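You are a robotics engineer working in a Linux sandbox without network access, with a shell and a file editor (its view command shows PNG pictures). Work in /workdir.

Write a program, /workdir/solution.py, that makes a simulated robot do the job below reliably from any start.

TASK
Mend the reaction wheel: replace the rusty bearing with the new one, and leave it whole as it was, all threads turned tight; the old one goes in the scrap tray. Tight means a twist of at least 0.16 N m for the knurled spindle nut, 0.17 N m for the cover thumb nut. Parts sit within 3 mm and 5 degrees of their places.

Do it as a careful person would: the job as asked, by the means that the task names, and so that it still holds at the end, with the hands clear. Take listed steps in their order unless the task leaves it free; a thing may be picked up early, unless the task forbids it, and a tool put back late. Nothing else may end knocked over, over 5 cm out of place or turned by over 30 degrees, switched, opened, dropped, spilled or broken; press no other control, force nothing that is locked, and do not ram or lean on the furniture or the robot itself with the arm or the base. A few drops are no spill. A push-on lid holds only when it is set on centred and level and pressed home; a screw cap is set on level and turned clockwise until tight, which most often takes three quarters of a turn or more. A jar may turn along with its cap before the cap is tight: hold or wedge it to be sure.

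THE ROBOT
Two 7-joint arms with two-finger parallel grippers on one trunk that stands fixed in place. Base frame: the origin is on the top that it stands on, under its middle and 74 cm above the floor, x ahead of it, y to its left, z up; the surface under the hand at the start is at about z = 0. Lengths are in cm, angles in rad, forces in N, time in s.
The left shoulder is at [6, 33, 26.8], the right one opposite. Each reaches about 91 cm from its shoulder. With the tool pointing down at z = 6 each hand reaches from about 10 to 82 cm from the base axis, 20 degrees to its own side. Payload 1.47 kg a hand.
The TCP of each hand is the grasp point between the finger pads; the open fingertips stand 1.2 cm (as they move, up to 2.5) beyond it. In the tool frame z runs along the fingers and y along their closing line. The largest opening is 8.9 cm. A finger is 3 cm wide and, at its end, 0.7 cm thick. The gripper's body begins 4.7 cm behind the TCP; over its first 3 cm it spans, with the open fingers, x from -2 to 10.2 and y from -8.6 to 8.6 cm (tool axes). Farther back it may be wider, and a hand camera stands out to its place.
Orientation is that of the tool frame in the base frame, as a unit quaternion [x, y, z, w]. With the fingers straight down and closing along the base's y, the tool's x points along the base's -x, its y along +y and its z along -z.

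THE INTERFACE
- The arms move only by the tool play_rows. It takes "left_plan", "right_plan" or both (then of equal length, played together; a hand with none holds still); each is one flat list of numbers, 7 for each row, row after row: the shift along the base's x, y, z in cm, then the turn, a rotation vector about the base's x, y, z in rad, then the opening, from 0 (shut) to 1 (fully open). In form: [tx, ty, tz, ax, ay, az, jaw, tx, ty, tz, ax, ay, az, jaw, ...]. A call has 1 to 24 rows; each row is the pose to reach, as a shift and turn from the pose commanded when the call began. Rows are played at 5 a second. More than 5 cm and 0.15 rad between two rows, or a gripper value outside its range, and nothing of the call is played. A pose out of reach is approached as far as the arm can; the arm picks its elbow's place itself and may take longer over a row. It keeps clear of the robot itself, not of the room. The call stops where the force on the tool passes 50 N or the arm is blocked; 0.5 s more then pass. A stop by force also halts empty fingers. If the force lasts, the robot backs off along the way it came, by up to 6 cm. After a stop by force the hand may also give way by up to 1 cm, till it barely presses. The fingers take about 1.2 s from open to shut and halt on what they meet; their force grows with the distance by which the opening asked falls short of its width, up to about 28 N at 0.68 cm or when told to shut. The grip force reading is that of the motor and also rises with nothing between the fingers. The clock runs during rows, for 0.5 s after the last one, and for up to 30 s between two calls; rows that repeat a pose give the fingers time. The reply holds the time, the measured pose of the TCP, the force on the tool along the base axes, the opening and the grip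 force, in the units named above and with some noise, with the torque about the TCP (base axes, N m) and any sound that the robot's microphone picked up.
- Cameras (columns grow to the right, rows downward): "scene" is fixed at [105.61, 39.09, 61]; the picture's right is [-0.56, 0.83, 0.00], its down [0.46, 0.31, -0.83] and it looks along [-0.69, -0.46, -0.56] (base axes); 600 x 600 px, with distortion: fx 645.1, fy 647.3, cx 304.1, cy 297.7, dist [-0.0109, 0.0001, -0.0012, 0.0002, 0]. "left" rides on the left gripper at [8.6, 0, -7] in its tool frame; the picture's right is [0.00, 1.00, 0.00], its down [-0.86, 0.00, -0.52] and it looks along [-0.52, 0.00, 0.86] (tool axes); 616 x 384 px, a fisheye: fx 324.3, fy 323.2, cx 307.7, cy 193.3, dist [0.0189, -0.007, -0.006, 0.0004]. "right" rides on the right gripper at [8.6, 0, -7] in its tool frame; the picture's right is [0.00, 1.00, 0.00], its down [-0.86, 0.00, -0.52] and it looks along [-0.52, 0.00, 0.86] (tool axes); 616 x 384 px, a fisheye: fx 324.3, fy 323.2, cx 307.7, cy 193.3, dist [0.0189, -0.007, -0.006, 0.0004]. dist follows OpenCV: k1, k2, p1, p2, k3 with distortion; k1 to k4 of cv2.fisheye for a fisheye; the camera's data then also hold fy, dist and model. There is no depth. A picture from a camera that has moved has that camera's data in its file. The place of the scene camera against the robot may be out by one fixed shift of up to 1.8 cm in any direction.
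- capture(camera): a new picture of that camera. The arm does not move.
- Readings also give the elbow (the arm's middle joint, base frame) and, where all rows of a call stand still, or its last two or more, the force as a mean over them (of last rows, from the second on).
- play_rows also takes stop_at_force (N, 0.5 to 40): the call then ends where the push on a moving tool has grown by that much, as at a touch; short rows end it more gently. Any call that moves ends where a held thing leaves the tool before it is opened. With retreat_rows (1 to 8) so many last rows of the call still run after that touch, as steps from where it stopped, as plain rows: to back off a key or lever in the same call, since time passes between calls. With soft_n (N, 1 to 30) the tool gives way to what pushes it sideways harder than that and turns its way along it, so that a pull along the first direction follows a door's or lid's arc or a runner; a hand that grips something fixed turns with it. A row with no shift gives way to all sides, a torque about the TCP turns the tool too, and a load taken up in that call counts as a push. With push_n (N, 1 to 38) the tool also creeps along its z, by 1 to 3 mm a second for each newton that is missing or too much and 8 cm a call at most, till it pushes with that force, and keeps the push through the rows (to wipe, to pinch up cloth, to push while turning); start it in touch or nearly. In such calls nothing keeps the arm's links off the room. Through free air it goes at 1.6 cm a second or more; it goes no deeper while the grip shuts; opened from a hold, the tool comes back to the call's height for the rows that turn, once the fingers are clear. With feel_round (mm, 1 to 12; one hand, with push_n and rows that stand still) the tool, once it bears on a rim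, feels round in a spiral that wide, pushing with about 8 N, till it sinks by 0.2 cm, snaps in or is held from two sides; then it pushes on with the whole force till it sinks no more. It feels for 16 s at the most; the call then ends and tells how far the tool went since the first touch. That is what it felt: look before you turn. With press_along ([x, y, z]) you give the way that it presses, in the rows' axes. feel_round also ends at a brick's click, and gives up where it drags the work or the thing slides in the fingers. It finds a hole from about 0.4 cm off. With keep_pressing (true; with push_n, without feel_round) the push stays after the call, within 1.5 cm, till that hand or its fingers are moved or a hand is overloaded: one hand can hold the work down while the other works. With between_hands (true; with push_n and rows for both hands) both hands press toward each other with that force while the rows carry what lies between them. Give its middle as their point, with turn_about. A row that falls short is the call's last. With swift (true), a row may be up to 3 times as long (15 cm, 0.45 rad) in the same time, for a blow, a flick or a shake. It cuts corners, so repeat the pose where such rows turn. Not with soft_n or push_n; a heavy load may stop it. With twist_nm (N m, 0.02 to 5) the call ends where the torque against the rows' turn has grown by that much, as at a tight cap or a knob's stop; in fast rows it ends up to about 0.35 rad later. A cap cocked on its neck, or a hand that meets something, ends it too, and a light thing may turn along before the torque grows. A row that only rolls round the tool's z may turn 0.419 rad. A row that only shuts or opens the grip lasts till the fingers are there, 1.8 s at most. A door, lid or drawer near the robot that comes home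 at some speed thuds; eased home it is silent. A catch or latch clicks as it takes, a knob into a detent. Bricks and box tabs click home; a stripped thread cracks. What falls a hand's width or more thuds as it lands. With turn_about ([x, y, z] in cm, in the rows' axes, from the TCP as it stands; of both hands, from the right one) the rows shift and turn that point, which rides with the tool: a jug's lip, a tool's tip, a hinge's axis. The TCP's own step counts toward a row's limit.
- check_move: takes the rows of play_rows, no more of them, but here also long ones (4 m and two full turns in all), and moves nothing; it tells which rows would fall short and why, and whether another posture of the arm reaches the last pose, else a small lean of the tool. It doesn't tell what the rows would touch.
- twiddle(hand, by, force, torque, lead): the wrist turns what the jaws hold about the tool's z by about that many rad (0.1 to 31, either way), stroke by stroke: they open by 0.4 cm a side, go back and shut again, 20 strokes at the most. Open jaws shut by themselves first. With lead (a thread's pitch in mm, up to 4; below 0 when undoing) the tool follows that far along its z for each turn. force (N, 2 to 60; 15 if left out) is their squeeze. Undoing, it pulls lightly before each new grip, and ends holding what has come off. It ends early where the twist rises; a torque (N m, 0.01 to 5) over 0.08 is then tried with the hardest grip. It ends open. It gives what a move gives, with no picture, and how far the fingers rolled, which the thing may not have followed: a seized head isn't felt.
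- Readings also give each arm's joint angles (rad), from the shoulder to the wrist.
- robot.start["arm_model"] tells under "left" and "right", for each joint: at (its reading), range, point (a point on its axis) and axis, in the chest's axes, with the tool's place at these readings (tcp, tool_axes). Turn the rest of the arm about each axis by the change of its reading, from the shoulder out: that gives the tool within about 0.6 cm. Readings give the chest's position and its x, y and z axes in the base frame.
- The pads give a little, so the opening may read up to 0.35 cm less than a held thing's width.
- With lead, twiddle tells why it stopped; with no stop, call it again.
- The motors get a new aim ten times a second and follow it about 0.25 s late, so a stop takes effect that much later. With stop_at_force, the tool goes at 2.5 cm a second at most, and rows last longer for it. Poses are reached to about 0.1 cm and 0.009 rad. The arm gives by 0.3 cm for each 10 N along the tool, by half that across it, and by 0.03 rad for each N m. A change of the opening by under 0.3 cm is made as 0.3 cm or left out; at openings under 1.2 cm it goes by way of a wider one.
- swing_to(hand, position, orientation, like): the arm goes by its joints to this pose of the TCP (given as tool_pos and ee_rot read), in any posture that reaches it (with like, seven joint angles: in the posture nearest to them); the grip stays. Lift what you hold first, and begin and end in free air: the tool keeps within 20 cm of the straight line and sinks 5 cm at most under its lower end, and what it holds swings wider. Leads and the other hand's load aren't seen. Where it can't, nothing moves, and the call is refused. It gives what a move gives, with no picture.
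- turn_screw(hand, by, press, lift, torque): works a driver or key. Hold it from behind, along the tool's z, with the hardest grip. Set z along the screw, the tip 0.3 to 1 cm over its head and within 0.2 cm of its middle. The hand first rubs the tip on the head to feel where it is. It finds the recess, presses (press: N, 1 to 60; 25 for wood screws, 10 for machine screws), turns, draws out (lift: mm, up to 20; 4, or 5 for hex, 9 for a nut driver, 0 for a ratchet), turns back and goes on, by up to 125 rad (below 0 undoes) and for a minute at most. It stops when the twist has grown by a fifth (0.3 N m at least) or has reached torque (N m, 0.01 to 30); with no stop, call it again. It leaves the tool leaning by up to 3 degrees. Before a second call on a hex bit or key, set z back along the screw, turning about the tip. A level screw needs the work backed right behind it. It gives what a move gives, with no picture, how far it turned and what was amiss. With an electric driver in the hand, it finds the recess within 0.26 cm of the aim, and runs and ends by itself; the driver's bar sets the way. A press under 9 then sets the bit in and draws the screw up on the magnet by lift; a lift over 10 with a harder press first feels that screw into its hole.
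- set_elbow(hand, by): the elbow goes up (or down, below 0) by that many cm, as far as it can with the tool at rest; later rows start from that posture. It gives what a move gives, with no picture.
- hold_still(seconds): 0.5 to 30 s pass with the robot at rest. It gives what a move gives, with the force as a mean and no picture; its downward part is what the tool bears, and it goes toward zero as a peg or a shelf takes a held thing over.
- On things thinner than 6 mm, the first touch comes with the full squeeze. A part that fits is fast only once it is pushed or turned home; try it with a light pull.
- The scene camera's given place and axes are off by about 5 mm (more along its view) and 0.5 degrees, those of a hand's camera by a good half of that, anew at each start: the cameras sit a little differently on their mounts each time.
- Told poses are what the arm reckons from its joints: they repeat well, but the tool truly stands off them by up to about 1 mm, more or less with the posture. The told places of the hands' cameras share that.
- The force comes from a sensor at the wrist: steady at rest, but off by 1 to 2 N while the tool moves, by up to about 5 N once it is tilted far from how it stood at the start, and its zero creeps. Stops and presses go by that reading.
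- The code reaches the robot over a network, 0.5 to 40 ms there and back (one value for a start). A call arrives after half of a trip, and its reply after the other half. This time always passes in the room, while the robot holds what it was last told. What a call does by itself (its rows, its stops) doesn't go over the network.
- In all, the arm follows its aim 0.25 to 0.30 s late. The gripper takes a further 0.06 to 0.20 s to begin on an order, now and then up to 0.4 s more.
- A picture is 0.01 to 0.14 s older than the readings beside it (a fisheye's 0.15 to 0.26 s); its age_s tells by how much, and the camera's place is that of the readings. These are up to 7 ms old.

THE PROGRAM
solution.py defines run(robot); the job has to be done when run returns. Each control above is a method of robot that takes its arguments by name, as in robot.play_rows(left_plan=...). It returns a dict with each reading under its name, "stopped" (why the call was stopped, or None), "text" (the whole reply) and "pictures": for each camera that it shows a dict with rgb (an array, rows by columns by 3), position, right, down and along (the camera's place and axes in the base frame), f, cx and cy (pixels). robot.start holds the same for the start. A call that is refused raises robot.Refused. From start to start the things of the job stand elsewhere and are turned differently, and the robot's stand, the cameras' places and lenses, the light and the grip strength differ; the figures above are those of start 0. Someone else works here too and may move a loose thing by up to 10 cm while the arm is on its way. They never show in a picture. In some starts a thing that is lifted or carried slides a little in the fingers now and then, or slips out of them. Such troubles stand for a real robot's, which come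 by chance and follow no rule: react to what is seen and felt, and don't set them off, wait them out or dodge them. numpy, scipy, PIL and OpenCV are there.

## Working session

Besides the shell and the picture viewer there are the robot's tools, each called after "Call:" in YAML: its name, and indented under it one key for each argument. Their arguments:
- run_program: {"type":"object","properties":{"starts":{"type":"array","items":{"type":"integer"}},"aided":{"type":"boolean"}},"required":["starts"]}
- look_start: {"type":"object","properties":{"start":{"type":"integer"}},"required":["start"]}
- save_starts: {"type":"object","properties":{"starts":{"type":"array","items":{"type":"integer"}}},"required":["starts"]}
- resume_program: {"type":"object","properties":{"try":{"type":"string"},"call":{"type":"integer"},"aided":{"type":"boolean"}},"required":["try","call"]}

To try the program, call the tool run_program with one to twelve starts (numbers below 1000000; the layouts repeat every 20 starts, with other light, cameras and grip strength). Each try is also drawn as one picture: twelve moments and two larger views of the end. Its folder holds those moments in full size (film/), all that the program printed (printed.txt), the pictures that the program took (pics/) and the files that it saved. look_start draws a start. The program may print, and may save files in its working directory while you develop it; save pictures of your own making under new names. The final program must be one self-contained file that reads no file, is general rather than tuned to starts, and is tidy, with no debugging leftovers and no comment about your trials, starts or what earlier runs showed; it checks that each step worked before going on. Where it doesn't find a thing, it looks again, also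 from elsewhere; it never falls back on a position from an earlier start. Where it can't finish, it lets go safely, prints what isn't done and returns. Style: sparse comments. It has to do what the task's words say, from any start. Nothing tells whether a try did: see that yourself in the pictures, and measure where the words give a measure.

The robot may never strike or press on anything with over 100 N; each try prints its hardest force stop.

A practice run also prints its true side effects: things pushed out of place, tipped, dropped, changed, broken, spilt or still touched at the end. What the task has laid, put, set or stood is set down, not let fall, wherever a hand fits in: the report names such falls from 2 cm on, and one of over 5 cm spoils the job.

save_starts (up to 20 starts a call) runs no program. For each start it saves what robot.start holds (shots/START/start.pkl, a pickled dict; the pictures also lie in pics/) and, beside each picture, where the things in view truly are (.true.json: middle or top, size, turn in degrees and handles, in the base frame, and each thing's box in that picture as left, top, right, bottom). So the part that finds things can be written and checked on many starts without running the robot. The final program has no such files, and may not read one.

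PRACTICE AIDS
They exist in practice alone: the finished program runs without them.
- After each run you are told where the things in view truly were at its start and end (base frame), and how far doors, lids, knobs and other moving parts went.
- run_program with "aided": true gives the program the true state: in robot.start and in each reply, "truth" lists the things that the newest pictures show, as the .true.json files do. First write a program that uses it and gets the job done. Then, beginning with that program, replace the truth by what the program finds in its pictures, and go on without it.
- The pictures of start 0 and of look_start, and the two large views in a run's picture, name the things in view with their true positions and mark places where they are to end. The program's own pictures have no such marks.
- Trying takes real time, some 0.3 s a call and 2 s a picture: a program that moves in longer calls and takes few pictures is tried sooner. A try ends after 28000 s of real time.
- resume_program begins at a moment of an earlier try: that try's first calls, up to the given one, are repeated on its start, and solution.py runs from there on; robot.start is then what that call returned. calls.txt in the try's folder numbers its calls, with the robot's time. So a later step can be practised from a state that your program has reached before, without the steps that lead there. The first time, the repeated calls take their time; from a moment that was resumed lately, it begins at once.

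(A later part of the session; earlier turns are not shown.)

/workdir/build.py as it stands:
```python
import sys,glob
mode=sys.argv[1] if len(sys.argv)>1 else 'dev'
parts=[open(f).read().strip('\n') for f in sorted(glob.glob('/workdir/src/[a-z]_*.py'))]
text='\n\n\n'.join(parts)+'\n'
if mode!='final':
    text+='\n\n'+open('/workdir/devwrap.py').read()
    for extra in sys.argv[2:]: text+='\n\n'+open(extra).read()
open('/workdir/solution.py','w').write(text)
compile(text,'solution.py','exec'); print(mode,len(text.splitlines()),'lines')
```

```bash
cd /workdir && sed -n 421,800p src/g_job.py
```

```text
        pose = self.best_pose(options, part.width + 2.2)
        spot = pose.place + pose.axes @ load.offset
        self.travel(pose.raised(3.6))
        if abs(load.lean) < 0.75:
            self.check_load()
            lean, z = load.resting()
        self.lay_down(load.pose_for(at(spot, z), pose.heading, lean), at(spot, z), 1.6)
        self.check_laid(part)

    def check_laid(self, part):
        shots, z = [self.look()], part.place[2]
        if part.tilt < 0.3:
            seen = self.sight(part, shots, part.place, 2.0)
        else:
            fit = Fit(shots, part.body, part.place, part.axes, [0.3, 0.3, 0.02, 0, 0, 0.1], (6, 4, 3, 2, 1.5))
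            seen = fit.support > 0.33
            part.rest_at(fit)
        part.place = at(part.place, z)
        if not seen:
            self.lost.add(part)

    def lay_down(self, pose, spot, spread):
        arm, part = self.arm, self.arm.load.part
        arm.go(pose.at_height(arm.pose.place[2]))
        early = arm.feel_to(pose.place[2] + 0.7, 5, 0.45)
        if early and arm.pose.place[2] > pose.place[2] + 1.1:
            arm.go(pose.raised(5.0), 2)
            self.taken_spots.append(spot)
            raise Trouble(f"something lies where the {part.name} was to go")
        if not arm.feel_to(pose.place[2] - 0.8, 3.5, 0.17):
            arm.go(pose.raised(5.0), 2)
            self.taken_spots.append(spot)
            raise Trouble(f"nothing bears the {part.name} there")
        part.place, part.axes = spot, pose.axes @ arm.load.axes
        self.let_go(spread)

    def let_go(self, spread):
        arm = self.arm
        arm.load = None
        arm.set_opening(min(arm.width + spread, Arm.OPEN))
        arm.play([arm.pose.raised(z) for z in (0.6, 2, 4, HOVER - 1, HOVER, HOVER, HOVER)])

    def hold(self, part, arms=None):
        """Gets the part into a hand, from wherever it is."""
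        if self.arm.load:
            return
        if part in self.lost:
            self.search(part)
        if part.radius > 2 and part.tilt > 1.2:
            self.lost.add(part)
            raise Hopeless(f"the {part.name} lies so that the hand cannot take it")
        if part.seated and part.pitch:
            self.use(self.main)
            self.unscrew(part)
        else:
            self.pick_up(part, arms or self.arms)

    def hold_well(self, part, arm):
        """Gets the part squarely into this hand, laying it down and taking it afresh as often as that needs."""
        for _ in range(7):
            try:
                self.hold(part, [arm])
            except OutOfReach:
                self.hold(part)
            if self.arm is arm and not arm.load.askew:
                return
            self.put_aside(part, {self.arm, arm})
        raise Trouble(f"the {part.name} cannot be taken upright")

    def scrap(self, part):
        """Lays the part in the tray, with whichever hand reaches that."""
        room = self.room
        if part in self.lost and not self.arm.load:
            self.search(part)
            if room.in_tray(part.centre) and part.tilt < 0.1:
                return
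        if not self.arm.load:
            self.tray_pose(self.arms, Load(part))
        self.hold_well(part, self.arm)
        arm, load = self.arm, self.arm.load
        for _ in range(4):
            try:
                pose = self.tray_pose([arm], load)
            except OutOfReach:
                self.put_aside(part, self.arms)
                raise
            self.travel(pose.raised(HOVER + 3 * arm.in_range(pose.raised(HOVER + 3))))
            believed, believed_yaw = room.tray, room.tray_yaw
            found = spot_tray([self.look()], believed, 14)
            if not found:
                self.find_tray()
                continue
            room.tray, room.tray_yaw = found
            if gap(room.tray, believed) < 1.5 and abs(wrap(room.tray_yaw - believed_yaw, PI)) < 0.2:
                break
        else:
            raise Trouble("the tray does not stay where it is seen")
        pose = self.tray_pose([arm], load)
        self.travel(pose.raised(4.0))
        self.lay_down(pose, at(pose.place + pose.axes @ load.offset, TRAY_FLOOR), 0.9)
        self.check_tray(part, [self.look()])

    def tray_pose(self, arms, load):
        options, leans = [], (0, 0.2, 0.35, 0.5, -0.2, -0.35)
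        for arm, x, y, roll, lean in itertools.product(arms, (0, -2.5, 2.5), (0, -1, 1), np.arange(-2.1, 2.2, 0.3), leans):
            spot = self.room.tray + about_z(self.room.tray_yaw) @ (x, y, TRAY_FLOOR + load.part.radius * abs(math.sin(lean)))
            cost = 0.3 * abs(x) + abs(y) + 8 * abs(lean) + 12 * (arm is not self.main)
            options.append((cost, arm, load.pose_for(spot, arm.azimuth(spot) + roll, load.lean + lean)))
        return self.best_pose(options, load.part.width + 0.9, least=0.15)

    def check_tray(self, part, shots):
        room = self.room
        for again in (False, True):
            shots = self.views_over(room.tray, 17, (-1.2, 1.2), 64) if again else shots
            if shots:
                room.tray, room.tray_yaw = spot_tray(shots, room.tray, 14) or (room.tray, room.tray_yaw)
                if self.sight(part, shots, room.tray, 6, [TRAY_FLOOR]) and room.in_tray(part.place):
                    return
        self.lost.add(part)
        raise Trouble(f"the {part.name} is not in the tray")

    # Threads

    def over_thread(self, nut, z):
        """Goes over a nut's thread. Returns the headings between which the hand can roll there."""
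        arm, site, width = self.arm, at(nut.seat, z), nut.width + 1.0
        low, high = self.free_rolls(arm, site, width)
        options = [(abs(h - (low + high) / 2), arm, Pose(site, h)) for h in np.linspace(low, high, 9)]
        middle = self.best_pose(options, width, ["wheel", STAND_BAR])
        self.travel(middle.raised(4.0), [nut])
        arm.tend_elbow(middle)
        low, high = self.free_rolls(arm, site, width, arm.roll - arm.roll_for(middle))
        ends = []
        for end, spare in ((low, -0.25), (high, 0.25)):
            tries = np.linspace(end, middle.heading, 9)[:-1]
            ends.append(next((h for h in tries if arm.can_follow([middle] + middle.toward(middle.rolled_to(h + spare), swing=0.3))),
                             middle.heading))
        if ends[1] - ends[0] < 0.6:
            raise Trouble(f"no room to turn the {nut.name}")
        return ends

    def stroke(self, nut, heading, step=0.4):
        """Rows that roll the hand to a heading and follow the thread's pitch."""
        pose = self.arm.pose
        end = Pose(pose.place + nut.pitch * (heading - pose.heading) / (2 * PI) * UP, heading)
        return pose.toward(end, swing=step)

    def roll_back(self, nut, heading):
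        """Opens the fingers and rolls back on the thread's axis. Returns the force reading of the free hand."""
        arm = self.arm
        pose = Pose(at(nut.seat, nut.place[2] + nut.grip), arm.pose.heading)
        rows = [pose, pose] + pose.toward(pose.rolled_to(heading), swing=0.4)
        arm.play(rows + rows[-1:] * 2, [arm.opening] + [nut.width + 0.9] * (len(rows) + 1))
        return arm.force

    def held_down(self, rows, free_force):
        """Plays the rows with shut fingers, then pulls a little: is the nut still on its thread?"""
        pulled = rows[-1].raised(0.3)
        self.arm.play(rows + [pulled] * 4, [0] * (len(rows) + 4))
        return self.arm.force[2] - free_force[2] < -1.7

    def unscrew(self, nut):
        arm = self.arm
        self.open_hand(nut.width + 1.2)
        low, high = self.over_thread(nut, nut.place[2] + nut.grip)
        arm.play([arm.pose] + arm.pose.toward(arm.pose.rolled_to(low), swing=0.4))
        self.come_down(Pose(nut.place + nut.grip * UP, low), nut)
        free_force = arm.pause()
        for _ in range(math.ceil(80 / (high - low))):
            rows = [arm.pose] + self.stroke(nut, high)
            held = self.held_down(rows, free_force)
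            self.check_grip(nut)
            nut.place = at(nut.seat, min(rows[-1].place[2] - nut.grip, nut.start_z))
            if not held and not arm.feel_to(arm.pose.place[2] + 0.8, 5, 0.2):
                nut.place = at(nut.seat, arm.place[2] - nut.grip)
                arm.load = Load(nut).note(arm, nut.place, nut.axes)
                return self.lift(nut)
            free_force = self.roll_back(nut, low)
        raise Trouble(f"the {nut.name} does not come off")

    def feel_for_hole(self, force):
        arm = self.arm
        arm.play([arm.pose] * 2, push_n=force, feel_round=4)

    def underside(self):
        return (self.arm.place + self.arm.axes @ self.arm.load.offset)[2]

    def start_thread(self, nut):
        """Sets the held nut on its thread and turns it until it has caught. Returns the stroke's headings."""
        arm, load = self.arm, self.arm.load
        low, high = self.over_thread(nut, nut.entry_z + load.offset[2] - 1.0)
        arm.play(arm.pose.toward(arm.pose.rolled_to(high), swing=0.13) + [arm.pose.rolled_to(high)] * 2)
        self.confirm_load()
        for attempt in range(4):
            arm.settle(load.pose_for(at(nut.seat, nut.entry_z + 0.4), high))
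            arm.feel_to(nut.start_z + load.offset[2] - 0.4, 3, 0.13)
            if attempt or self.underside() > nut.start_z + 0.3:
                self.feel_for_hole(6)
            if self.underside() < nut.start_z + 0.3:
                pose = Pose(arm.pose.place, arm.pose.heading)
                arm.play([pose] + pose.toward(pose.rolled_to(low), swing=0.3), push_n=4, twist_nm=0.12)
                depth = self.underside()
                arm.go(arm.pose.raised(0.15))
                if arm.feel_to(arm.pose.place[2] + 0.8, 5, 0.12) and self.underside() < depth + 0.35:
                    nut.place, nut.seated, arm.load = at(nut.seat, min(depth, nut.start_z)), True, None
                    return low, high
            arm.go(arm.pose.at_height(nut.entry_z + load.offset[2] + 0.6), 0.7)
            arm.play(arm.pose.toward(Pose(arm.pose.place, high), swing=0.13))
        raise Trouble(f"the {nut.name} does not catch its thread")

    def screw_on(self, nut):
        arm = self.arm
        if arm.load:
            low, high = self.start_thread(nut)
        else:
            self.open_hand(nut.width + 1.2)
            low, high = self.over_thread(nut, nut.place[2] + nut.grip)
            self.come_down(Pose(at(nut.seat, nut.place[2] + nut.grip), arm.pose.heading), nut)
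        down = nut.place[2] < nut.seat_z + 0.05
        for _ in range(math.ceil(80 / (high - low))):
            if down and self.tighten(nut, low, high):
                nut.place = nut.seat
                return self.let_go(1.2)
            self.roll_back(nut, high)
            arm.play([arm.pose] * 2, [0, 0])
            self.check_grip(nut)
            down = arm.play(self.stroke(nut, low), twist_nm=0.1)
            nut.place = at(nut.seat, max(nut.place[2] - nut.pitch * (high - arm.pose.heading) / (2 * PI), nut.seat_z))
        raise Trouble(f"the {nut.name} does not get tight")

    def tighten(self, nut, low, high):
        """Turns with the hardest grip until the nut stands still under more twist than is asked for."""
        for i, twist in enumerate(TIGHT_TWISTS):
            start = min((low + high) / 2 + 0.35, high) - 0.17 * (i % 3)
            self.roll_back(nut, start)
            if self.arm.twist(min(0.7, start - low), twist, nut.pitch):
                return True
        return False

    # Putting the wheel together

    def confirm_load(self):
        """Before an insertion: a part that sits badly in the fingers is laid down to be taken afresh."""
        load = self.arm.load
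        load.part.unseen = 0 if self.check_load() else load.part.unseen + 1
        if load.part.unseen == 1 or load.askew:
            self.put_aside(load.part)
            raise Trouble(f"the {load.part.name} shifted in the fingers")

    def slide_on(self, part):
        arm, load = self.arm, self.arm.load
        azimuth, above = arm.azimuth(part.seat), at(part.seat, part.entry_z + 2.0)
        headings = azimuth + np.arange(-2.1, 2.2, 0.3)
        if part.keyed:
            headings = azimuth + wrap(load.heading_for(self.room.wheel_yaw) - azimuth, PI) + PI * np.array([-1, 0, 1])
        pose = self.best_pose([(0, arm, load.pose_for(part.seat, h)) for h in headings], part.width + 1.2, ["wheel"])
        self.travel(load.pose_for(above, pose.heading))
        self.confirm_load()
        heading = pose.heading + part.keyed * wrap(load.heading_for(self.room.wheel_yaw) - pose.heading, PI)
        for attempt in range(2):
            arm.go(load.pose_for(at(part.seat, part.entry_z + 1.2), heading))
            arm.settle(load.pose_for(at(part.seat, part.entry_z + 0.4), heading))
            for _ in range(4):
                arm.feel_to(arm.pose.place[2] - self.underside() + part.seat_z - 0.5, 4, 0.2)
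                if self.underside() < part.seat_z + 0.3:
                    part.place, part.axes, part.seated = part.seat, about_z(self.room.wheel_yaw), True
                    return self.let_go(1.2)
                self.feel_for_hole(7)
            part.place = at(part.seat, self.underside())
            self.lift(part)
            self.confirm_load()
        self.put_aside(part)
        raise Trouble(f"the {part.name} does not go down")

    def check_seat(self, part):
        """Measures the part's height on its axis."""
        for again in (False, True):
            shots = self.views_over(part.seat, part.seat_z + part.grip + HOVER + 2, (-1.2, 1.2), 66) if again else [self.look()]
            fits = [Fit(shots, part.shape, part.seat + z * UP, part.axes, [0.06, 0.06, 0.2, 0, 0, 0], (3, 2, 1.5))
                    for z in np.arange(0, part.entry_z - part.seat_z + 0.3, 0.3) if shots]
            fit = with_ears(shots, part, max((f for f in fits if f.support > 0.35), default=None,
                                             key=lambda f: f.support - 0.03 * f.place[2]))
            if fit and abs(fit.place[2] - part.seat_z) < 0.25 and part.on_axis(fit, self.room.wheel_yaw):
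                return
        if fit:
            part.place, part.axes = at(part.seat, fit.place[2]), fit.axes
            self.put_aside(part)
        else:
            self.lost.add(part)
        raise Trouble(f"the {part.name} does not sit right")

    def put_on(self, part):
        if part in self.lost and not self.arm.load:
            self.search(part)
        if not part.seated:
            self.hold_well(part, self.main)
        self.use(self.main)
        if part.pitch:
            self.screw_on(part)
        elif self.arm.load:
            self.slide_on(part)
        self.check_seat(part)

    # The whole job

    def back_off(self):
        """After trouble: gets the hand into free air, leaving a part that is stuck where it is."""
        arm = self.arm
        if not arm.load and arm.opening == 0:
            self.open_hand(min(arm.width + 1.0, Arm.OPEN))
        for unwind in (0, 0.6, 0.6):
            with contextlib.suppress(OutOfReach):
                if unwind:
                    arm.go(arm.pose.rolled_to(arm.pose.heading - math.copysign(unwind, arm.roll)))
                if arm.pose.place[2] < 12.5 and arm.feel_to(13, 14, 0.4) and arm.load:
                    self.lost.add(arm.load.part)
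                    arm.load.part.place, arm.load = at(arm.place, 0), None
                    self.open_hand(min(arm.width + 1.0, Arm.OPEN))
                    arm.feel_to(13, 14, 0.4)
                return

    def persist(self, step, part):
        """Does a step, and after trouble takes it up again from wherever the part then is."""
        patience = PATIENCE
        while patience > 0:
            try:
                if patience < PATIENCE:
                    self.back_off()
                return step(part)
            except Trouble as trouble:
                print(trouble)
                patience -= 4 if isinstance(trouble, Hopeless) else 1
                if isinstance(trouble, Slipped):
                    self.lost.add(part)
                    self.something_fell = True
        raise Trouble(f"giving up on the {part.name}")

    def steps(self):
        off = [(f"take off the {p.name}", self.put_aside, p) for p in self.stack[:-1]]
        on = [(f"fit the {p.name}", self.put_on, p) for p in [self.new, *self.stack[-2::-1]]]
        again = [("check that the first thumb nut is still tight", self.put_on, self.thumb_nuts[1])]
        return off + [("lay the rusty bearing in the tray", self.scrap, self.old)] + on + again

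    def withdraw(self):
        """Sets down what is held and takes the hand clear."""
        arm = self.arm
        for action in (self.back_off, lambda: arm.load and self.put_aside(arm.load.part),
                       lambda: arm.load and (arm.feel_to(2.4, 5, 0.4), self.let_go(1.2)),
                       lambda: self.travel(self.parked(arm))):
            try:
                action()
            except (Trouble, self.robot.Refused) as trouble:
                print(trouble)


def run(robot):
    job = Job(robot)
    steps = job.steps()
    try:
        job.survey()
        while steps:
            job.persist(*steps[0][1:])
            steps.pop(0)
    except (Trouble, robot.Refused) as trouble:
        print(f"Stopped: {trouble}. Not done: {'; '.join(name for name, _, _ in steps)}.")
    job.withdraw()
    if not steps:
        print("The wheel is mended and the rusty bearing lies in the tray.")
```

```bash
cd /workdir && python3 build.py final && cat devwrap.py && cat x_drop.py
```

```text
final 1970 lines
# ---------------- development harness ----------------
import sys, time, pickle, traceback, os
np.set_printoptions(precision=2, suppress=True, linewidth=200)
LOG = open('log.txt', 'w', buffering=1)
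def log(*a): print(*a, file=LOG)
def f2(v, n=2): return '[' + ' '.join('%.*f' % (n, x) for x in v) + ']'
JOB = [None]; SHOTS = []; TRUTH = [None]
TNAME = {'thumb nut': 'thumb nut', 'spindle nut': 'spindle nut', 'cover': 'wheel cover', 'flywheel': 'flywheel', 'new bearing': 'new bearing', 'rusty bearing': 'rusty'}
def true_of(part, near):
    c = [t for t in TRUTH[0] or [] if TNAME[part.name] in t['name'] and 'centre' in t]
    if not c: return None
    t = min(c, key=lambda t: norm(np.array(t['centre']) - near))
    return np.array(t['centre']) - part.height / 2 * UP, t['yaw'], t['tilt']
def versus(part, place):
    t = true_of(part, place)
    return 'truth -' if t is None else 'err %s yaw %s tilt %s%s' % (f2(place - t[0]), t[1], t[2], ' BAD' if norm(place - t[0]) > 0.35 else '')
class Proxy:
    def __init__(s, robot):
        s._r, s.start, s.Refused, s.n, s.t0, s.seen = robot, robot.start, robot.Refused, 0, time.time(), set()
    def __getattr__(s, name):
        def call(**kw):
            s.n += 1
            who = '<'.join(f.name for f in traceback.extract_stack()[-2::-1] if not f.name.startswith('_') and f.name not in ('play', 'go', 'hold', 'rest', 'look', 'run', 'real_run', '_run_code', '_run_module', '_run_module_code', 'run_path', 'main', 'play_together', 'persist', '<module>', 'inner', '<genexpr>', '<listcomp>'))[:30]
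            try: o = getattr(s._r, name)(**kw)
            except s.Refused as e:
                log(s.n, name, who, 'REFUSED', str(e)[:300]); raise
            if name == 'check_move':
                if 'fall short' in o['text']: log(s.n, 'check', who, o['text'][:260].replace('\n', ' '))
                return o
            hands = [h for h in ('left', 'right') if h + '_plan' in kw or h == kw.get('hand') or name == 'hold_still' and h == JOB[0].arm.name]
            opts = {k: v for k, v in kw.items() if not k.endswith('_plan') and k not in ('camera', 'hand', 'seconds')}
            for h in hands:
                R = Rotation.from_quat(o[h + '_ee_rot']).as_matrix()
                log(s.n, '%.0f' % o['time_s'], h[0], who, len(kw.get(h + '_plan', ())) // 7 or name[:4], ' '.join('%s=%s' % (k[:5], v) for k, v in opts.items()), f2(o[h + '_tool_pos']), 'h%.2f' % bearing_of(R[:, 0]),
                    'l%.3f' % math.acos(min(1, -R[2, 2])), 'F' + f2(o.get(h + '_mean force', o[h + '_wrist_force']), 1), 'T' + f2(o[h + '_wrist_torque']), 'w%.2f' % o[h + '_grip_width'],
                    'j%.2f' % o[h + '_joint angles'][6], 'e%d' % o[h + '_elbow'][2], 'STOP ' + o['stopped'][:60] if o['stopped'] else '', 'REACH' if 'out of reach' in o['text'] else '',
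                    {k: str(v)[:160] for k, v in o.items() if not k.startswith(('left', 'right', 'chest', 'stop')) and k not in ('time_s', 'truth', 'pictures', 'text')} or '')
            kind = (name, tuple(sorted(opts)), (o['stopped'] or '')[:25])
            if kind not in s.seen and name != 'capture':
                s.seen.add(kind); open('texts.txt', 'a').write('== %d %s\n%s\n' % (s.n, kind, o['text']))
            if name == 'capture':
                TRUTH[0] = o.get('truth'); h = kw['camera']; job = JOB[0]
                if h != 'scene':
                    arm = job.arms[h == 'right']; place, axes = arm.place, arm.axes
                    SHOTS.append(dict(n=s.n, k=len(SHOTS), who=who, hand=h, place=place, axes=axes, width=arm.width, mount=arm.mount.copy(), truth=TRUTH[0],
                                      load=arm.load and (arm.load.part.name, arm.load.offset.copy(), arm.load.axes.copy()),
                                      parts=[(p.name, None if p.place is None else p.place.copy(), p.axes.copy(), p.seated) for p in job.room.parts],
                                      eye=np.array(o['pictures'][h]['position'])))
                    pickle.dump(SHOTS, open('shots.pkl', 'wb'))
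                    if arm.load and TRUTH[0]: log('   held', arm.load.part.name, 'offset', f2(arm.load.offset), versus(arm.load.part, place + axes @ arm.load.offset))
            return o
        return call
def spy(cls, name, after=None, before=None):
    real = getattr(cls, name)
    def inner(self, *a, **k):
        if before: before(self, *a, **k)
        out = real(self, *a, **k)
        if after: after(self, out, *a, **k)
        return out
    setattr(cls, name, inner)
spy(Job, '__init__', lambda s, out, *a: JOB.__setitem__(0, s))
spy(Job, 'sight', lambda s, fit, part, shots, near, span, *a, **k: log('   sight', part.name, 'shot', len(SHOTS) - 1, 'span', span, *(('at', f2(fit.place), 'yaw %.1f sup %.2f n %d' % (math.degrees(fit.yaw), fit.support, fit.count), versus(part, fit.place)) if fit else ('NONE', versus(part, np.array(near, float))))))
spy(Job, 'sight_fallen', lambda s, fit, part, shots, near, span: log('   fallen', part.name, 'shot', len(SHOTS) - 1, 'n', len(shots), 'span', span, *(('at', f2(part.centre), 'tilt %.0f sup %.2f' % (math.degrees(part.tilt), fit.support), versus(part, part.centre - part.height / 2 * UP)) if fit else ('NONE', versus(part, np.array(near, float))))))
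spy(Job, 'check_laid', lambda s, out, part: log('   laid', part.name, 'LOST' * (part in s.lost), 'tilt %.0f' % math.degrees(part.tilt), versus(part, part.centre - part.height / 2 * UP)))
spy(Job, 'check_load', lambda s, ok: log('   check_load', ok, 'shot', len(SHOTS) - 1, f2(s.arm.load.offset), 'lean %.3f' % s.arm.load.lean, versus(s.arm.load.part, s.arm.place + s.arm.axes @ s.arm.load.offset)))
spy(Job, 'check_seat', lambda s, out, part: log('   seat ok', part.name, versus(part, part.seat)))
spy(Job, 'calibrate', lambda s, out, *a: log('   calibrated', s.arm.name, f2(s.arm.mount, 3), 'wheel', f2(s.room.wheel), '%.1f' % math.degrees(s.room.wheel_yaw), versus(s.cover, s.cover.seat)))
spy(Job, 'survey', lambda s, out: log('   survey tray', s.room.tray, 'new', s.new.place, 'leaflet', s.room.leaflet and (s.room.leaflet.foot, s.room.leaflet.back), 'merits', [round(s.merit(a), 2) for a in s.arms]))
def _save(s, step, part):
    log('=== STEP', step.__name__, part.name, 'call', s.robot.n, 'real %.0f cpu %.0f' % (time.time() - s.robot.t0, time.process_time()))
    r = s.robot; s.robot = None
    for a in s.arms: a.robot = None
    try: pickle.dump(_plain(s), open('state_%d.pkl' % r.n, 'wb'))
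    except Exception as e: log('no pickle', repr(e))
    s.robot = r
    for a in s.arms: a.robot = r
import io
class _P(pickle.Pickler):
    def persistent_id(self, o): return o.__name__ if isinstance(o, type) and globals().get(o.__name__) is o and o.__module__ == __name__ else None
    def reducer_override(self, o):
        if type(o).__module__ == __name__ and not isinstance(o, type) and not callable(o): return (object.__new__, (type(o),), o.__dict__)
        return NotImplemented
class _U(pickle.Unpickler):
    def persistent_load(self, name): return globals()[name]
def _plain(o):
    b = io.BytesIO(); _P(b).dump(o); return b.getvalue()
def load_state(path): return _U(io.BytesIO(pickle.load(open(path, 'rb')))).load()
spy(Job, 'persist', None, _save)
_print = print
def print(*a, **k):
    _print(*a, **k)
    if 'file' not in k: _print('!!!', *a, file=LOG)
real_run = run
def run(robot):
    p = Proxy(robot)
    try: real_run(p)
    except Exception:
        log(traceback.format_exc()); _print(traceback.format_exc()[-300:])
    log('END calls', p.n, 'real %.0f cpu %.0f' % (time.time() - p.t0, time.process_time()))
# drop tests: let go of carried parts at random moments
import random
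RND = random.Random(); DROPPED = {}; DROP_P = [0.6]
_real_travel = Job.travel
def _travel(self, goal, without=()):
    arm = self.arm
    step = traceback.extract_stack()
    key = (id(arm.load.part), 'on' if any(f.name == 'put_on' for f in step) else 'off') if arm.load else None
    if key and key not in DROPPED and gap(arm.pose.place, goal.place) > 6:
        DROPPED[key] = 1
        if RND.random() < DROP_P[0]:
            arm.tend_elbow(goal)
            rows = self.room.route(arm, goal, without)
            if rows:
                k = RND.randrange(0, min(len(rows), 20)); part = arm.load.part
                rows = (rows + rows[-1:] * 3)[:k + 3]; load, arm.load = arm.load, None
                arm.play(rows, [0] * k + [part.width + 2.5] * 3)
                log('   DROP', part.name, key[1], 'row', k, 'at', f2(rows[k].place), 'from wheel %.1f' % gap(rows[k].place, self.room.wheel))
                arm.load = load
                arm.play([arm.pose] * 2, [0, 0])
    return _real_travel(self, goal, without)
Job.travel = _travel
_rr = real_run
def real_run(robot):
    RND.seed(int(robot.start['left_tool_pos'][0] * 1000) + int(robot.start['right_tool_pos'][1] * 77000))
    _rr(robot)
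```

Call:
run_program:
  starts: [147,167,140,146]

```text
start 147: the program ran to its end; ended at 479 s after 257 calls; force stops 0; side effects: none; picture: runs/029_start147/film.png
truly, at the start (base frame, cm): new bearing middle [20.0, -13.2, 0.7], turned -2.0 degrees; domed wheel cover middle [8.7, -10.5, 6.9], turned 90.0 degrees; cover thumb nut middle [8.7, -17.3, 6.6], turned 90.0 degrees; cover thumb nut middle [8.7, -3.7, 6.6], turned 90.0 degrees; scrap top [11.4, 12.7, 0.4], turned -145.0 degrees
truly, at the end (base frame, cm): new bearing middle [20.0, -13.2, 0.7], turned -2.0 degrees; domed wheel cover middle [8.7, -10.5, 6.9], turned 90.0 degrees; cover thumb nut middle [23.2, -4.3, 1.0], turned 89.0 degrees; cover thumb nut middle [13.8, 7.4, 1.2], turned -79.0 degrees; scrap top [11.4, 12.7, 0.4], turned -145.0 degrees
the thumb nut slipped out of the fingers
no way to get the hand there
no way to get the hand there
no way to get the hand there
no way to get the hand there
no way to get the hand there
no way to get the hand there
no way to get the hand there
no way to get the hand there
no way to get the hand there
no way to get the hand there
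no way to get the hand there
Stopped: giving up on the thumb nut. Not done: take off the thumb nut; take off the cover; take off the spindle nut; take off the flywheel; lay the rusty bearing in the tray; fit the new bearing; fit the flywheel; fit the spindle nut; fit the cover; fit the thumb nut; fit the thumb nut; check that the first thumb nut is still tight.

start 167: the program ran to its end; ended at 1295 s after 684 calls; force stops 0; side effects: none; picture: runs/029_start167/film.png
truly, at the start (base frame, cm): new bearing middle [20.0, -13.2, 0.7], turned -2.0 degrees; domed wheel cover middle [8.7, -10.5, 6.9], turned 90.0 degrees; cover thumb nut middle [8.7, -17.3, 6.6], turned 90.0 degrees; cover thumb nut middle [8.7, -3.7, 6.6], turned 90.0 degrees; scrap top [11.4, 12.7, 0.4], turned -145.0 degrees; scrap tray middle [11.4, 12.7, 1.3], turned -145.0 degrees
truly, at the end (base frame, cm): domed wheel cover middle [8.8, -10.5, 6.9], turned 90.0 degrees; cover thumb nut middle [8.7, -17.3, 6.6], turned -137.0 degrees; cover thumb nut middle [8.7, -3.7, 6.6], turned 96.0 degrees; rusty bearing middle [11.1, 12.7, 1.1], turned 79.0 degrees; scrap top [11.4, 12.7, 0.4], turned -145.0 degrees
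The wheel is mended and the rusty bearing lies in the tray.

start 140: the program ran to its end; ended at 980 s after 497 calls; force stops 0; side effects: none; picture: runs/029_start140/film.png
truly, at the start (base frame, cm): new bearing middle [66.8, 2.5, 0.7], turned -43.0 degrees; domed wheel cover middle [55.5, 3.7, 6.9], turned -180.0 degrees; cover thumb nut middle [62.3, 3.7, 6.6], turned -180.0 degrees; cover thumb nut middle [48.7, 3.7, 6.6], turned -180.0 degrees; scrap top [29.2, -13.7, 0.4], turned -144.0 degrees; scrap tray middle [29.2, -13.7, 1.3], turned -144.0 degrees; leaflet middle [65.1, -21.0, 13.3], turned -167.0 degrees
truly, at the end (base frame, cm): domed wheel cover middle [55.5, 3.7, 6.9], turned 180.0 degrees; cover thumb nut middle [62.3, 3.7, 6.6], turned -74.0 degrees; cover thumb nut middle [48.7, 3.7, 6.6], turned -74.0 degrees; rusty bearing middle [29.1, -13.6, 1.1], turned 147.0 degrees; scrap top [29.2, -13.7, 0.4], turned -144.0 degrees; wiring chart middle [55.5, -53.6, 13.3], turned 0.0 degrees
The wheel is mended and the rusty bearing lies in the tray.

start 146: the program ran to its end; ended at 1020 s after 540 calls; force stops 0; side effects: none; picture: runs/029_start146/film.png
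truly, at the start (base frame, cm): new bearing middle [47.2, 33.7, 0.7], turned 105.0 degrees; domed wheel cover middle [33.1, 17.1, 6.9], turned -135.0 degrees; cover thumb nut middle [37.9, 21.9, 6.6], turned -135.0 degrees; cover thumb nut middle [28.3, 12.3, 6.6], turned -135.0 degrees; scrap top [20.6, -3.9, 0.4], turned -75.0 degrees; leaflet middle [45.9, -7.7, 13.3], turned -133.0 degrees; scrap tray middle [20.6, -3.9, 1.3], turned -75.0 degrees
truly, at the end (base frame, cm): domed wheel cover middle [33.1, 17.2, 6.9], turned -135.0 degrees; cover thumb nut middle [37.9, 21.9, 6.6], turned -93.0 degrees; cover thumb nut middle [28.3, 12.3, 6.6], turned -37.0 degrees; rusty bearing middle [20.8, -3.8, 1.1], turned -87.0 degrees; scrap top [20.6, -4.0, 0.4], turned -75.0 degrees
the spindle nut slipped out of the fingers
The wheel is mended and the rusty bearing lies in the tray.
```

View /workdir/runs/029_start147/film.png

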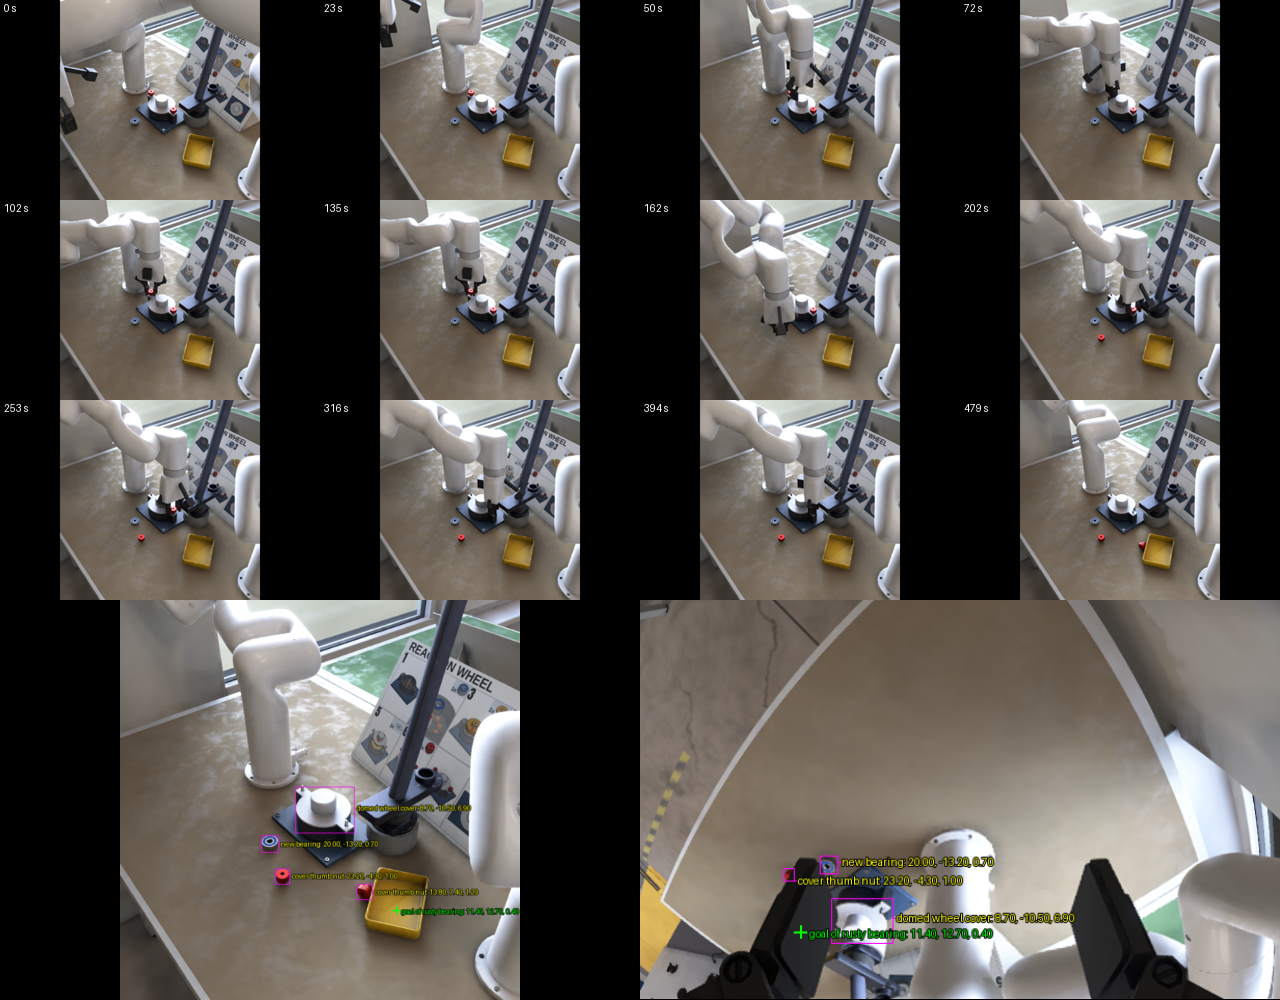

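```bash
cd /workdir && cp solution.py good_029.py && tail -60 runs/029_start147/calls.txt | cut -c1-220; cat off.py; cat vd.py
```

```text
198 380.3 s play_rows
199 382.3 s play_rows
200 384.9 s play_rows
201 387.0 s play_rows
202 389.6 s play_rows
203 391.6 s play_rows
204 394.2 s play_rows
205 396.4 s play_rows
206 398.7 s play_rows
207 400.7 s play_rows
208 403.1 s play_rows
209 405.3 s play_rows
210 407.6 s play_rows
211 409.6 s play_rows
212 412.2 s play_rows
213 414.4 s play_rows
214 416.9 s play_rows
215 418.9 s play_rows
216 421.3 s play_rows
217 423.3 s play_rows
218 425.9 s play_rows
219 428.0 s play_rows
220 430.6 s play_rows
221 432.0 s play_rows
222 432.8 s play_rows
223 433.6 s play_rows
224 433.7 s check_move
225 435.4 s set_elbow
226 435.5 s check_move
227 438.3 s play_rows
228 439.6 s play_rows
229 443.6 s play_rows
230 445.6 s play_rows
231 445.6 s check_move
232 450.2 s play_rows
233 451.3 s hold_still
234 451.3 s capture
235 451.4 s check_move
236 453.5 s play_rows
237 454.6 s hold_still
238 454.6 s capture
239 454.7 s check_move
240 456.9 s play_rows
241 457.9 s hold_still
242 457.9 s capture
243 460.0 s check_move
244 461.9 s play_rows
245 463.0 s hold_still
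246 463.0 s capture
247 463.1 s check_move
248 465.3 s play_rows
249 466.3 s hold_still
250 466.3 s capture
251 466.4 s check_move
252 468.6 s play_rows
253 469.6 s hold_still
254 469.6 s capture
255 473.1 s play_rows
256 473.4 s check_move
257 478.8 s play_rows
# offline: load a saved job state
import os, sys
os.makedirs('/tmp/off', exist_ok=True); os.chdir('/tmp/off')
__name__ = 'solution'
exec(compile(open('/workdir/solution.py').read(), 'solution.py', 'exec'))
import glob
def state(run, call=None):
    f = sorted(glob.glob(f'/workdir/runs/{run}/state_*.pkl'), key=lambda f: int(f.split('_')[-1][:-4]))
    return load_state(f[-1] if call is None else f'/workdir/runs/{run}/state_{call}.pkl')
# offline helpers for vision work
import glob, json, os, sys, time, pickle
for _f in sorted(glob.glob('/workdir/src/[a-d]_*.py')): exec(compile(open(_f).read(),_f,'exec'))
from PIL import Image, ImageDraw
np.set_printoptions(precision=3,suppress=True,linewidth=170)
_o=pickle.load(open('/workdir/shots/0/start.pkl','rb')); _p=_o['pictures']['left']
_Rt=Rotation.from_quat(_o['left_ee_rot']).as_matrix()
CAM_AX=np.array([[0,1,0],[-0.8572,0,-0.515],[-0.515,0,0.8572]]); CAM_P=np.round((np.array(_p['position'])-_o['left_tool_pos'])@_Rt,2)
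def shot(path,mount=None,width=8.88):
    d=json.load(open(path.replace('.png','.json'))); d['rgb']=np.array(Image.open(path).convert('RGB'))
    A=np.array([d['right'],d['down'],d['along']]); Rt=A.T@CAM_AX
    s=Shot(d,np.array(d['position'])-Rt@CAM_P,Rt,width,np.zeros(6) if mount is None else mount); s.path=path
    return s
def draw(s,things=(),mask=False,scale=2,crop=None,text=''):
    im=s.rgb.copy()
    if mask:
        X,Y=np.meshgrid(np.arange(-60,60,0.25),np.arange(-60,60,0.25)); P=np.stack([X+s.eye[0],Y+s.eye[1],0*X+s.eye[2]-30],-1)
        uv=s.project(P); ok=s.shows(P,uv); ins=(uv[...,0]>4)&(uv[...,0]<610)&(uv[...,1]>4)&(uv[...,1]<379)
        q=uv[ins&~ok].round().astype(int); im[q[:,1],q[:,0],1]=160
    im=Image.fromarray(im).resize((616*scale,384*scale),Image.BICUBIC); D=ImageDraw.Draw(im); allp=[]
    for shape,place,axes in things:
        loc,w=shape.edges((s.eye-place)@axes); P=place+loc@axes.T; uv=s.project(P); ok=s.shows(P,uv)
        for u,v in (uv[ok]+0.5)*scale: D.ellipse([u-1,v-1,u+0.5,v+0.5],fill=(0,255,0)); allp.append((u,v))
    if crop and allp:
        c=(np.min(allp,0)+np.max(allp,0))/2; im=im.crop((int(c[0]-crop/2),int(c[1]-crop/2),int(c[0]+crop/2),int(c[1]+crop/2)))
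    ImageDraw.Draw(im).text((3,3),text or '/'.join(s.path.split('/')[-3::2]),fill=(255,255,0))
    return im
def sheet(ims,cols=3,out='/workdir/v/a.png'):
    w=max(i.width for i in ims);h=max(i.height for i in ims); W=Image.new('RGB',(w*cols,h*((len(ims)+cols-1)//cols)))
    for k,i in enumerate(ims): W.paste(i,((k%cols)*w,(k//cols)*h))
    W.save(out)
def surveys():
    for d in sorted(glob.glob('/workdir/runs/01[45]_start*'),key=lambda d:int(d.split('start')[-1])):
        T=json.load(open(d+'/truth.json')); T.setdefault('scrap tray',[dict(centre=[*T['scrap'][0]['top'][:2],1.3],yaw=T['scrap'][0]['yaw'])] if 'scrap' in T else [dict(centre=[76,-8.7,1.3],yaw=0)]); T.setdefault('leaflet',[dict(centre=[-19.1,-4,13.3],yaw=90)]); M={'left':np.zeros(6),'right':np.zeros(6)}
        F=[f for f in sorted(glob.glob(d+'/pics/*t.png'))]
        S=[shot(f,M[f.split('_')[-1][:-4]]) for f in F]
        yield int(d.split('start')[-1]),T,S[:10],S[10:]
def load_run(d):
    M=pickle.load(open(f'/workdir/runs/{d}/shots.pkl','rb')); out=[]
    files={int(f.split('/')[-1].split('_')[0]):f for f in glob.glob(f'/workdir/runs/{d}/pics/*t.png')}
    eyes={k:np.array(json.load(open(f.replace('.png','.json')))['position']) for k,f in files.items()}; used=set([0])
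    for m in M:
        k=min((k for k in files if k not in used and norm(eyes[k]-m['eye'])<1e-6),default=None)
        if k is None: out.append(None); continue
        used.add(k); f=files[k]
        p=json.load(open(f.replace('.png','.json'))); p['rgb']=np.array(Image.open(f).convert('RGB'))
        s=Shot(p,m['place'],m['axes'],m['width'],M[-1]['mount'] if m['hand']==M[-1]['hand'] else m['mount']); s.path=f; s.meta=m; out.append(s)
    return out
KIND={c.name:c for c in (ThumbNut,SpindleNut,Cover,Flywheel,NewBearing,OldBearing)}
TNAME = {'thumb nut': 'thumb nut', 'spindle nut': 'spindle nut', 'cover': 'wheel cover', 'flywheel': 'flywheel', 'new bearing': 'new bearing', 'rusty bearing': 'rusty'}
def true_parts(s):
    for t in s.meta['truth'] or []:
        for k,n in TNAME.items():
            if n in t['name'] and 'centre' in t: yield KIND[k],np.array([*t['centre'][:2],t['foot_top_z'][0]]),about_z(math.radians(t['yaw'])),t
```

```bash
cd /workdir && cat drops.py; python3 drops.py 028 | cut -c1-170; for d in runs/0{19,2[0-7]}_*; do [ -f $d/log.txt ] || continue; if ! grep -q DROP $d/log.txt; then grep -B2 '^!!!.*slipped' $d/log.txt | grep -v '^--' | grep -v held | cut -c1-150 | sed "s|^|${d#runs/} |"; fi; done
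```

```text
import glob,pickle,re,sys,numpy as np
T={'thumb nut':'thumb nut','spindle nut':'spindle nut','cover':'wheel cover','flywheel':'flywheel','new bearing':'new bearing','rusty bearing':'rusty'}
out={}
for d in sorted(glob.glob(f'/workdir/runs/{sys.argv[1]}_*')):
    try: S=pickle.load(open(d+'/shots.pkl','rb'))
    except Exception: continue
    n=0
    for l in open(d+'/log.txt'):
        m=re.match(r'(\d+) ',l)
        if m: n=int(m[1])
        m=re.match(r' +DROP (.*) (on|off) row (\d+) at \[(.*)\] from wheel (.*)',l)
        if m:
            p=np.array(m[4].split(),float); before=[s for s in S if s['n']<n][-1]
            others=[q[1] for q in before['parts'] if q[0]==m[1] and q[1] is not None] if m[1]=='thumb nut' else []
            c=[t for s in [s for s in S if s['n']>n][:6] for t in s['truth'] or [] if T[m[1]] in t['name'] and 'centre' in t and not (m[1]=='thumb nut' and t['centre'][2]>6)]
            t=min(c,key=lambda t:np.hypot(*(np.array(t['centre'])-p)[:2])-5*(t['tilt']>5),default=None)
            out.setdefault(m[1],[]).append('%s:%d z%.0f w%.0f->%s'%(d[-3:],n,p[2],float(m[5]),t and 't%d z%.1f d%.0f'%(t['tilt'],t['centre'][2],np.hypot(*(np.array(t['centre'])-p)[:2]))))
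for k,v in out.items(): print(k,' | '.join(v))
thumb nut 120:86 z7 w12->t90 z1.2 d2 | 120:165 z7 w16->t180 z1.0 d6 | 122:84 z11 w6->t180 z1.0 d21 | 122:210 z11 w12->t180 z1.0 d18 | 123:85 z13 w7->None | 123:169 z7 w15
cover 120:432 z13 w0->t0 z6.9 d0 | 122:585 z7 w25->t0 z1.7 d1 | 123:234 z7 w21->t0 z1.7 d0 | 123:667 z13 w6->t34 z4.3 d5 | 126:190 z10 w22->t12 z2.7 d1 | 133:270 z12 w15-
flywheel 120:525 z13 w6->t180 z1.6 d23 | 122:767 z12 w13->t7 z2.1 d1 | 122:928 z8 w23->t0 z1.6 d0 | 126:453 z8 w17->t0 z1.6 d1 | 128:249 z10 w16->t10 z2.3 d4 | 128:420 z1
spindle nut 122:670 z12 w1->t164 z5.9 d4 | 122:1001 z10 w10->t0 z0.8 d2 | 123:314 z10 w7->t0 z0.8 d9 | 123:565 z7 w13->t0 z0.8 d0 | 126:388 z6 w25->t180 z0.8 d4 | 126:600
rusty bearing 122:829 z12 w24->t180 z0.7 d5 | 128:311 z12 w22->t0 z1.1 d0 | 132:312 z12 w30->t0 z1.1 d1 | 135:2022 z12 w0->t0 z3.7 d0
new bearing 126:545 z12 w0->None | 128:352 z6 w18->t0 z0.7 d0 | 132:353 z6 w17->t0 z0.7 d1 | 135:2076 z6 w14->t0 z0.7 d0
019_start3 274 432 r close_on<pick_up<scrap 2  [21.27 10.39 5.57] h1.23 l0.004 F[-0.1 -0.3 0.5] T[0.06 0.02 -0.01] w3.12 j-0.22 e53   
019_start3 !!! the rusty bearing slipped out of the fingers; trying again
019_start4 385 657 l travel<slide_on<put_on 20  [29.66 13.65 11.85] h0.79 l0.000 F[-0.0 0.3 -0.2] T[-0.04 -0.04 -0.01] w0.00 j1.29 e55   
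019_start4 !!! the cover slipped out of the fingers; trying again
019_start4 480 805 l close_on<pick_up<put_on 2  [50.47 39.58 3.02] h0.33 l0.003 F[-0.3 -0.1 0.2] T[-0.07 0.08 -0.04] w5.00 j0.05 e53   
019_start4 !!! the cover slipped out of the fingers; trying again
019_start5 319 537 l close_on<pick_up<put_on 2  [19.78 -3.53 2.62] h-1.21 l0.006 F[-1.0 0.4 0.6] T[-0.04 -0.14 -0.01] w2.76 j0.02 e54   
019_start5 !!! the spindle nut slipped out of the fingers; trying again
023_start15 312 526 l lift<pick_up<put_on 3  [63.89 28.06 9.21] h-0.09 l0.004 F[-0.5 -0.3 -4.8] T[0.04 -0.09 -0.01] w3.56 j-0.15 e49   
023_start15 !!! the flywheel slipped out of the fingers; trying again
023_start17 147 270 l lift<pick_up<put_aside 1  [29.60 20.58 12.00] h0.79 l0.002 F[-0.3 0.2 -0.9] T[-0.02 -0.05 0.01] w5.01 j1.04 e53   
023_start17 !!! the cover slipped out of the fingers; trying again
023_start4 287 498 l lift<pick_up<put_on 3  [41.05 53.04 9.30] h0.52 l0.004 F[-0.4 0.3 -4.5] T[-0.03 -0.05 -0.02] w3.56 j-0.01 e56   
023_start4 !!! the flywheel slipped out of the fingers; trying again
023_start8 211 403 l lift<pick_up<put_aside 1  [55.61 3.69 13.77] h-0.54 l0.002 F[0.1 0.0 -4.6] T[-0.02 0.02 0.00] w3.61 j-0.08 e50   
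023_start8 !!! the flywheel slipped out of the fingers; trying again
026_start8 188 366 l lift<unscrew<put_aside 1  [55.55 3.74 13.53] h2.06 l0.006 F[-0.2 0.4 -0.2] T[-0.06 -0.02 0.01] w2.77 j2.29 e49   
026_start8 !!! the spindle nut slipped out of the fingers; trying again
027_start101 144 268 l travel<put_aside 24  [24.35 3.87 14.09] h-0.91 l0.003 F[0.2 0.0 -1.1] T[0.02 0.02 -0.01] w5.00 j0.02 e56   
027_start101 !!! the cover slipped out of the fingers
027_start101 242 436 l close_on<pick_up<put_aside 2  [29.40 20.75 7.37] h-0.48 l0.003 F[-0.7 -1.1 0.9] T[0.00 0.06 0.00] w3.51 j-0.03 e55   
027_start101 !!! the flywheel slipped out of the fingers
027_start101 316 532 l lift<pick_up<hold_well<put_on 2  [54.00 34.71 6.03] h2.13 l0.004 F[0.2 -0.2 0.1] T[0.05 0.03 -0.01] w3.19 j2.13 e53   
027_start101 !!! the new bearing slipped out of the fingers
027_start106 207 385 l lift<pick_up<put_aside 1  [33.16 17.09 13.33] h-0.53 l0.004 F[0.1 0.0 -5.1] T[0.01 0.01 -0.01] w3.48 j-0.04 e55   
027_start106 !!! the flywheel slipped out of the fingers
```

```bash
cd /workdir && for r in 022 024 025 028; do echo "== $r"; python3 drops.py $r 2>/dev/null | fold -w 200; done; cat lg.sh ed.py x_tw.py; ls runs | sed 's/_start.*//' | uniq -c | tr '\n' ' '
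```

```text
== 022
== 024
== 025
== 028
thumb nut 120:86 z7 w12->t90 z1.2 d2 | 120:165 z7 w16->t180 z1.0 d6 | 122:84 z11 w6->t180 z1.0 d21 | 122:210 z11 w12->t180 z1.0 d18 | 123:85 z13 w7->None | 123:169 z7 w15->t0 z1.0 d0 | 123:810 z14 w2-
>None | 124:89 z14 w1->None | 125:87 z7 w14->t180 z1.0 d5 | 126:130 z14 w4->t0 z1.0 d21 | 127:98 z11 w8->t90 z1.2 d6 | 133:85 z7 w14->t90 z1.2 d32 | 133:209 z8 w12->t51 z1.1 d9 | 135:84 z7 w12->t180 z
1.0 d7 | 135:1483 z7 w12->t180 z1.0 d8 | 135:2482 z6 w18->t180 z1.0 d5 | 135:4809 z6 w13->t90 z1.2 d3
cover 120:432 z13 w0->t0 z6.9 d0 | 122:585 z7 w25->t0 z1.7 d1 | 123:234 z7 w21->t0 z1.7 d0 | 123:667 z13 w6->t34 z4.3 d5 | 126:190 z10 w22->t12 z2.7 d1 | 133:270 z12 w15->t9 z2.4 d0 | 135:1807 z15 w11
->t31 z4.1 d1
flywheel 120:525 z13 w6->t180 z1.6 d23 | 122:767 z12 w13->t7 z2.1 d1 | 122:928 z8 w23->t0 z1.6 d0 | 126:453 z8 w17->t0 z1.6 d1 | 128:249 z10 w16->t10 z2.3 d4 | 128:420 z14 w3->t180 z1.6 d17 | 132:247 
z8 w26->t0 z1.6 d0 | 132:423 z13 w10->t12 z2.4 d4 | 135:1958 z8 w26->t0 z1.6 d1
spindle nut 122:670 z12 w1->t164 z5.9 d4 | 122:1001 z10 w10->t0 z0.8 d2 | 123:314 z10 w7->t0 z0.8 d9 | 123:565 z7 w13->t0 z0.8 d0 | 126:388 z6 w25->t180 z0.8 d4 | 126:600 z6 w30->t180 z0.8 d7 | 128:18
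6 z6 w19->t0 z0.8 d0 | 132:186 z10 w5->t126 z6.4 d3 | 133:349 z12 w2->t121 z1.5 d20 | 135:1890 z6 w19->t0 z0.8 d1 | 135:2168 z12 w6->t0 z1.8 d1
rusty bearing 122:829 z12 w24->t180 z0.7 d5 | 128:311 z12 w22->t0 z1.1 d0 | 132:312 z12 w30->t0 z1.1 d1 | 135:2022 z12 w0->t0 z3.7 d0
new bearing 126:545 z12 w0->None | 128:352 z6 w18->t0 z0.7 d0 | 132:353 z6 w17->t0 z0.7 d1 | 135:2076 z6 w14->t0 z0.7 d0
#!/bin/bash
# lg.sh run from to : compact log lines
awk -v a=$2 -v b=$3 '/^[0-9]/{n=$1} n>=a&&n<=b' runs/$1/log.txt | sed -E 's/ STOP stopped in row ([0-9]+) \([a-z]+ hand\): the / STOP\1 /; s/ +/ /g; s/<[a-z_<]*//' | cut -c1-${4:-150}
import re
def sub(f, a, b, n=1):
    p = '/workdir/src/' + f; s = open(p).read()
    assert s.count(a) >= 1 and (n == 0 or s.count(a) == n), (f, s.count(a), a[:60])
    open(p, 'w').write(s.replace(a, b))
def redef(f, name, text, cls=None):
    """replace a def (method or function) by name"""
    p = '/workdir/src/' + f; s = open(p).read()
    start = s.index('class ' + cls) if cls else 0
    m = re.compile(r'^( *)(?:@\w+\n *)?def %s\(' % name, re.M).search(s, start); assert m, name
    ind = m.group(1)
    e = re.compile(r'\n\n+(?= {0,%d}\S)' % len(ind)).search(s, m.end())
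    end = e.start() if e else len(s.rstrip('\n'))
    text = text.strip('\n')
    s = s[:m.start()] + text + s[end:] if text else s[:m.start()] + (s[e.end():] if e else '')
    open(p, 'w').write(s)
def real_run(robot):
    job = Job(robot); arm = job.arm
    try:
        st = load_state('/workdir/runs/019_start0/state_448.pkl'); _print('state ok', st.room.wheel)
    except Exception as e: _print('state fail', repr(e)[:200])
    arm.opening = 0
    nut = job.thumb_nuts[0]; nut.seat = np.array([62.38, 3.82, 5.6]); nut.place = nut.seat
    def yaw(tag):
        arm.look(); log('   yaw', tag, versus(nut, nut.seat)); _print(tag, versus(nut, nut.seat)[-18:])
    job.roll_back(nut, arm.pose.heading - 0.6); yaw('seated')
    for tq in (0.12, 0.16, 0.2, 0.2, 0.25, 0.25, 0.3, 0.3, 0.35, 0.4, 0.5):
        o = robot.twiddle(hand='left', by=1.0, force=60, torque=tq, lead=1.0)
        arm.read(o); arm.aim_at_reading(); arm.opening = arm.width
        log([l for l in o['text'].split('\n') if not l.startswith(('left_', 'right_', 'chest', 'time'))])
        yaw('tw %.2f' % tq)
      1 002       1 003       1 004       1 005       1 006       1 007       1 008       1 009       1 010       1 011       1 012       3 013       6 014      12 015       2 016       2 017       3 018      12 019       1 020       1 021       1 022      12 023       1 024       4 025       4 026      12 027      11 028       4 029 
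```

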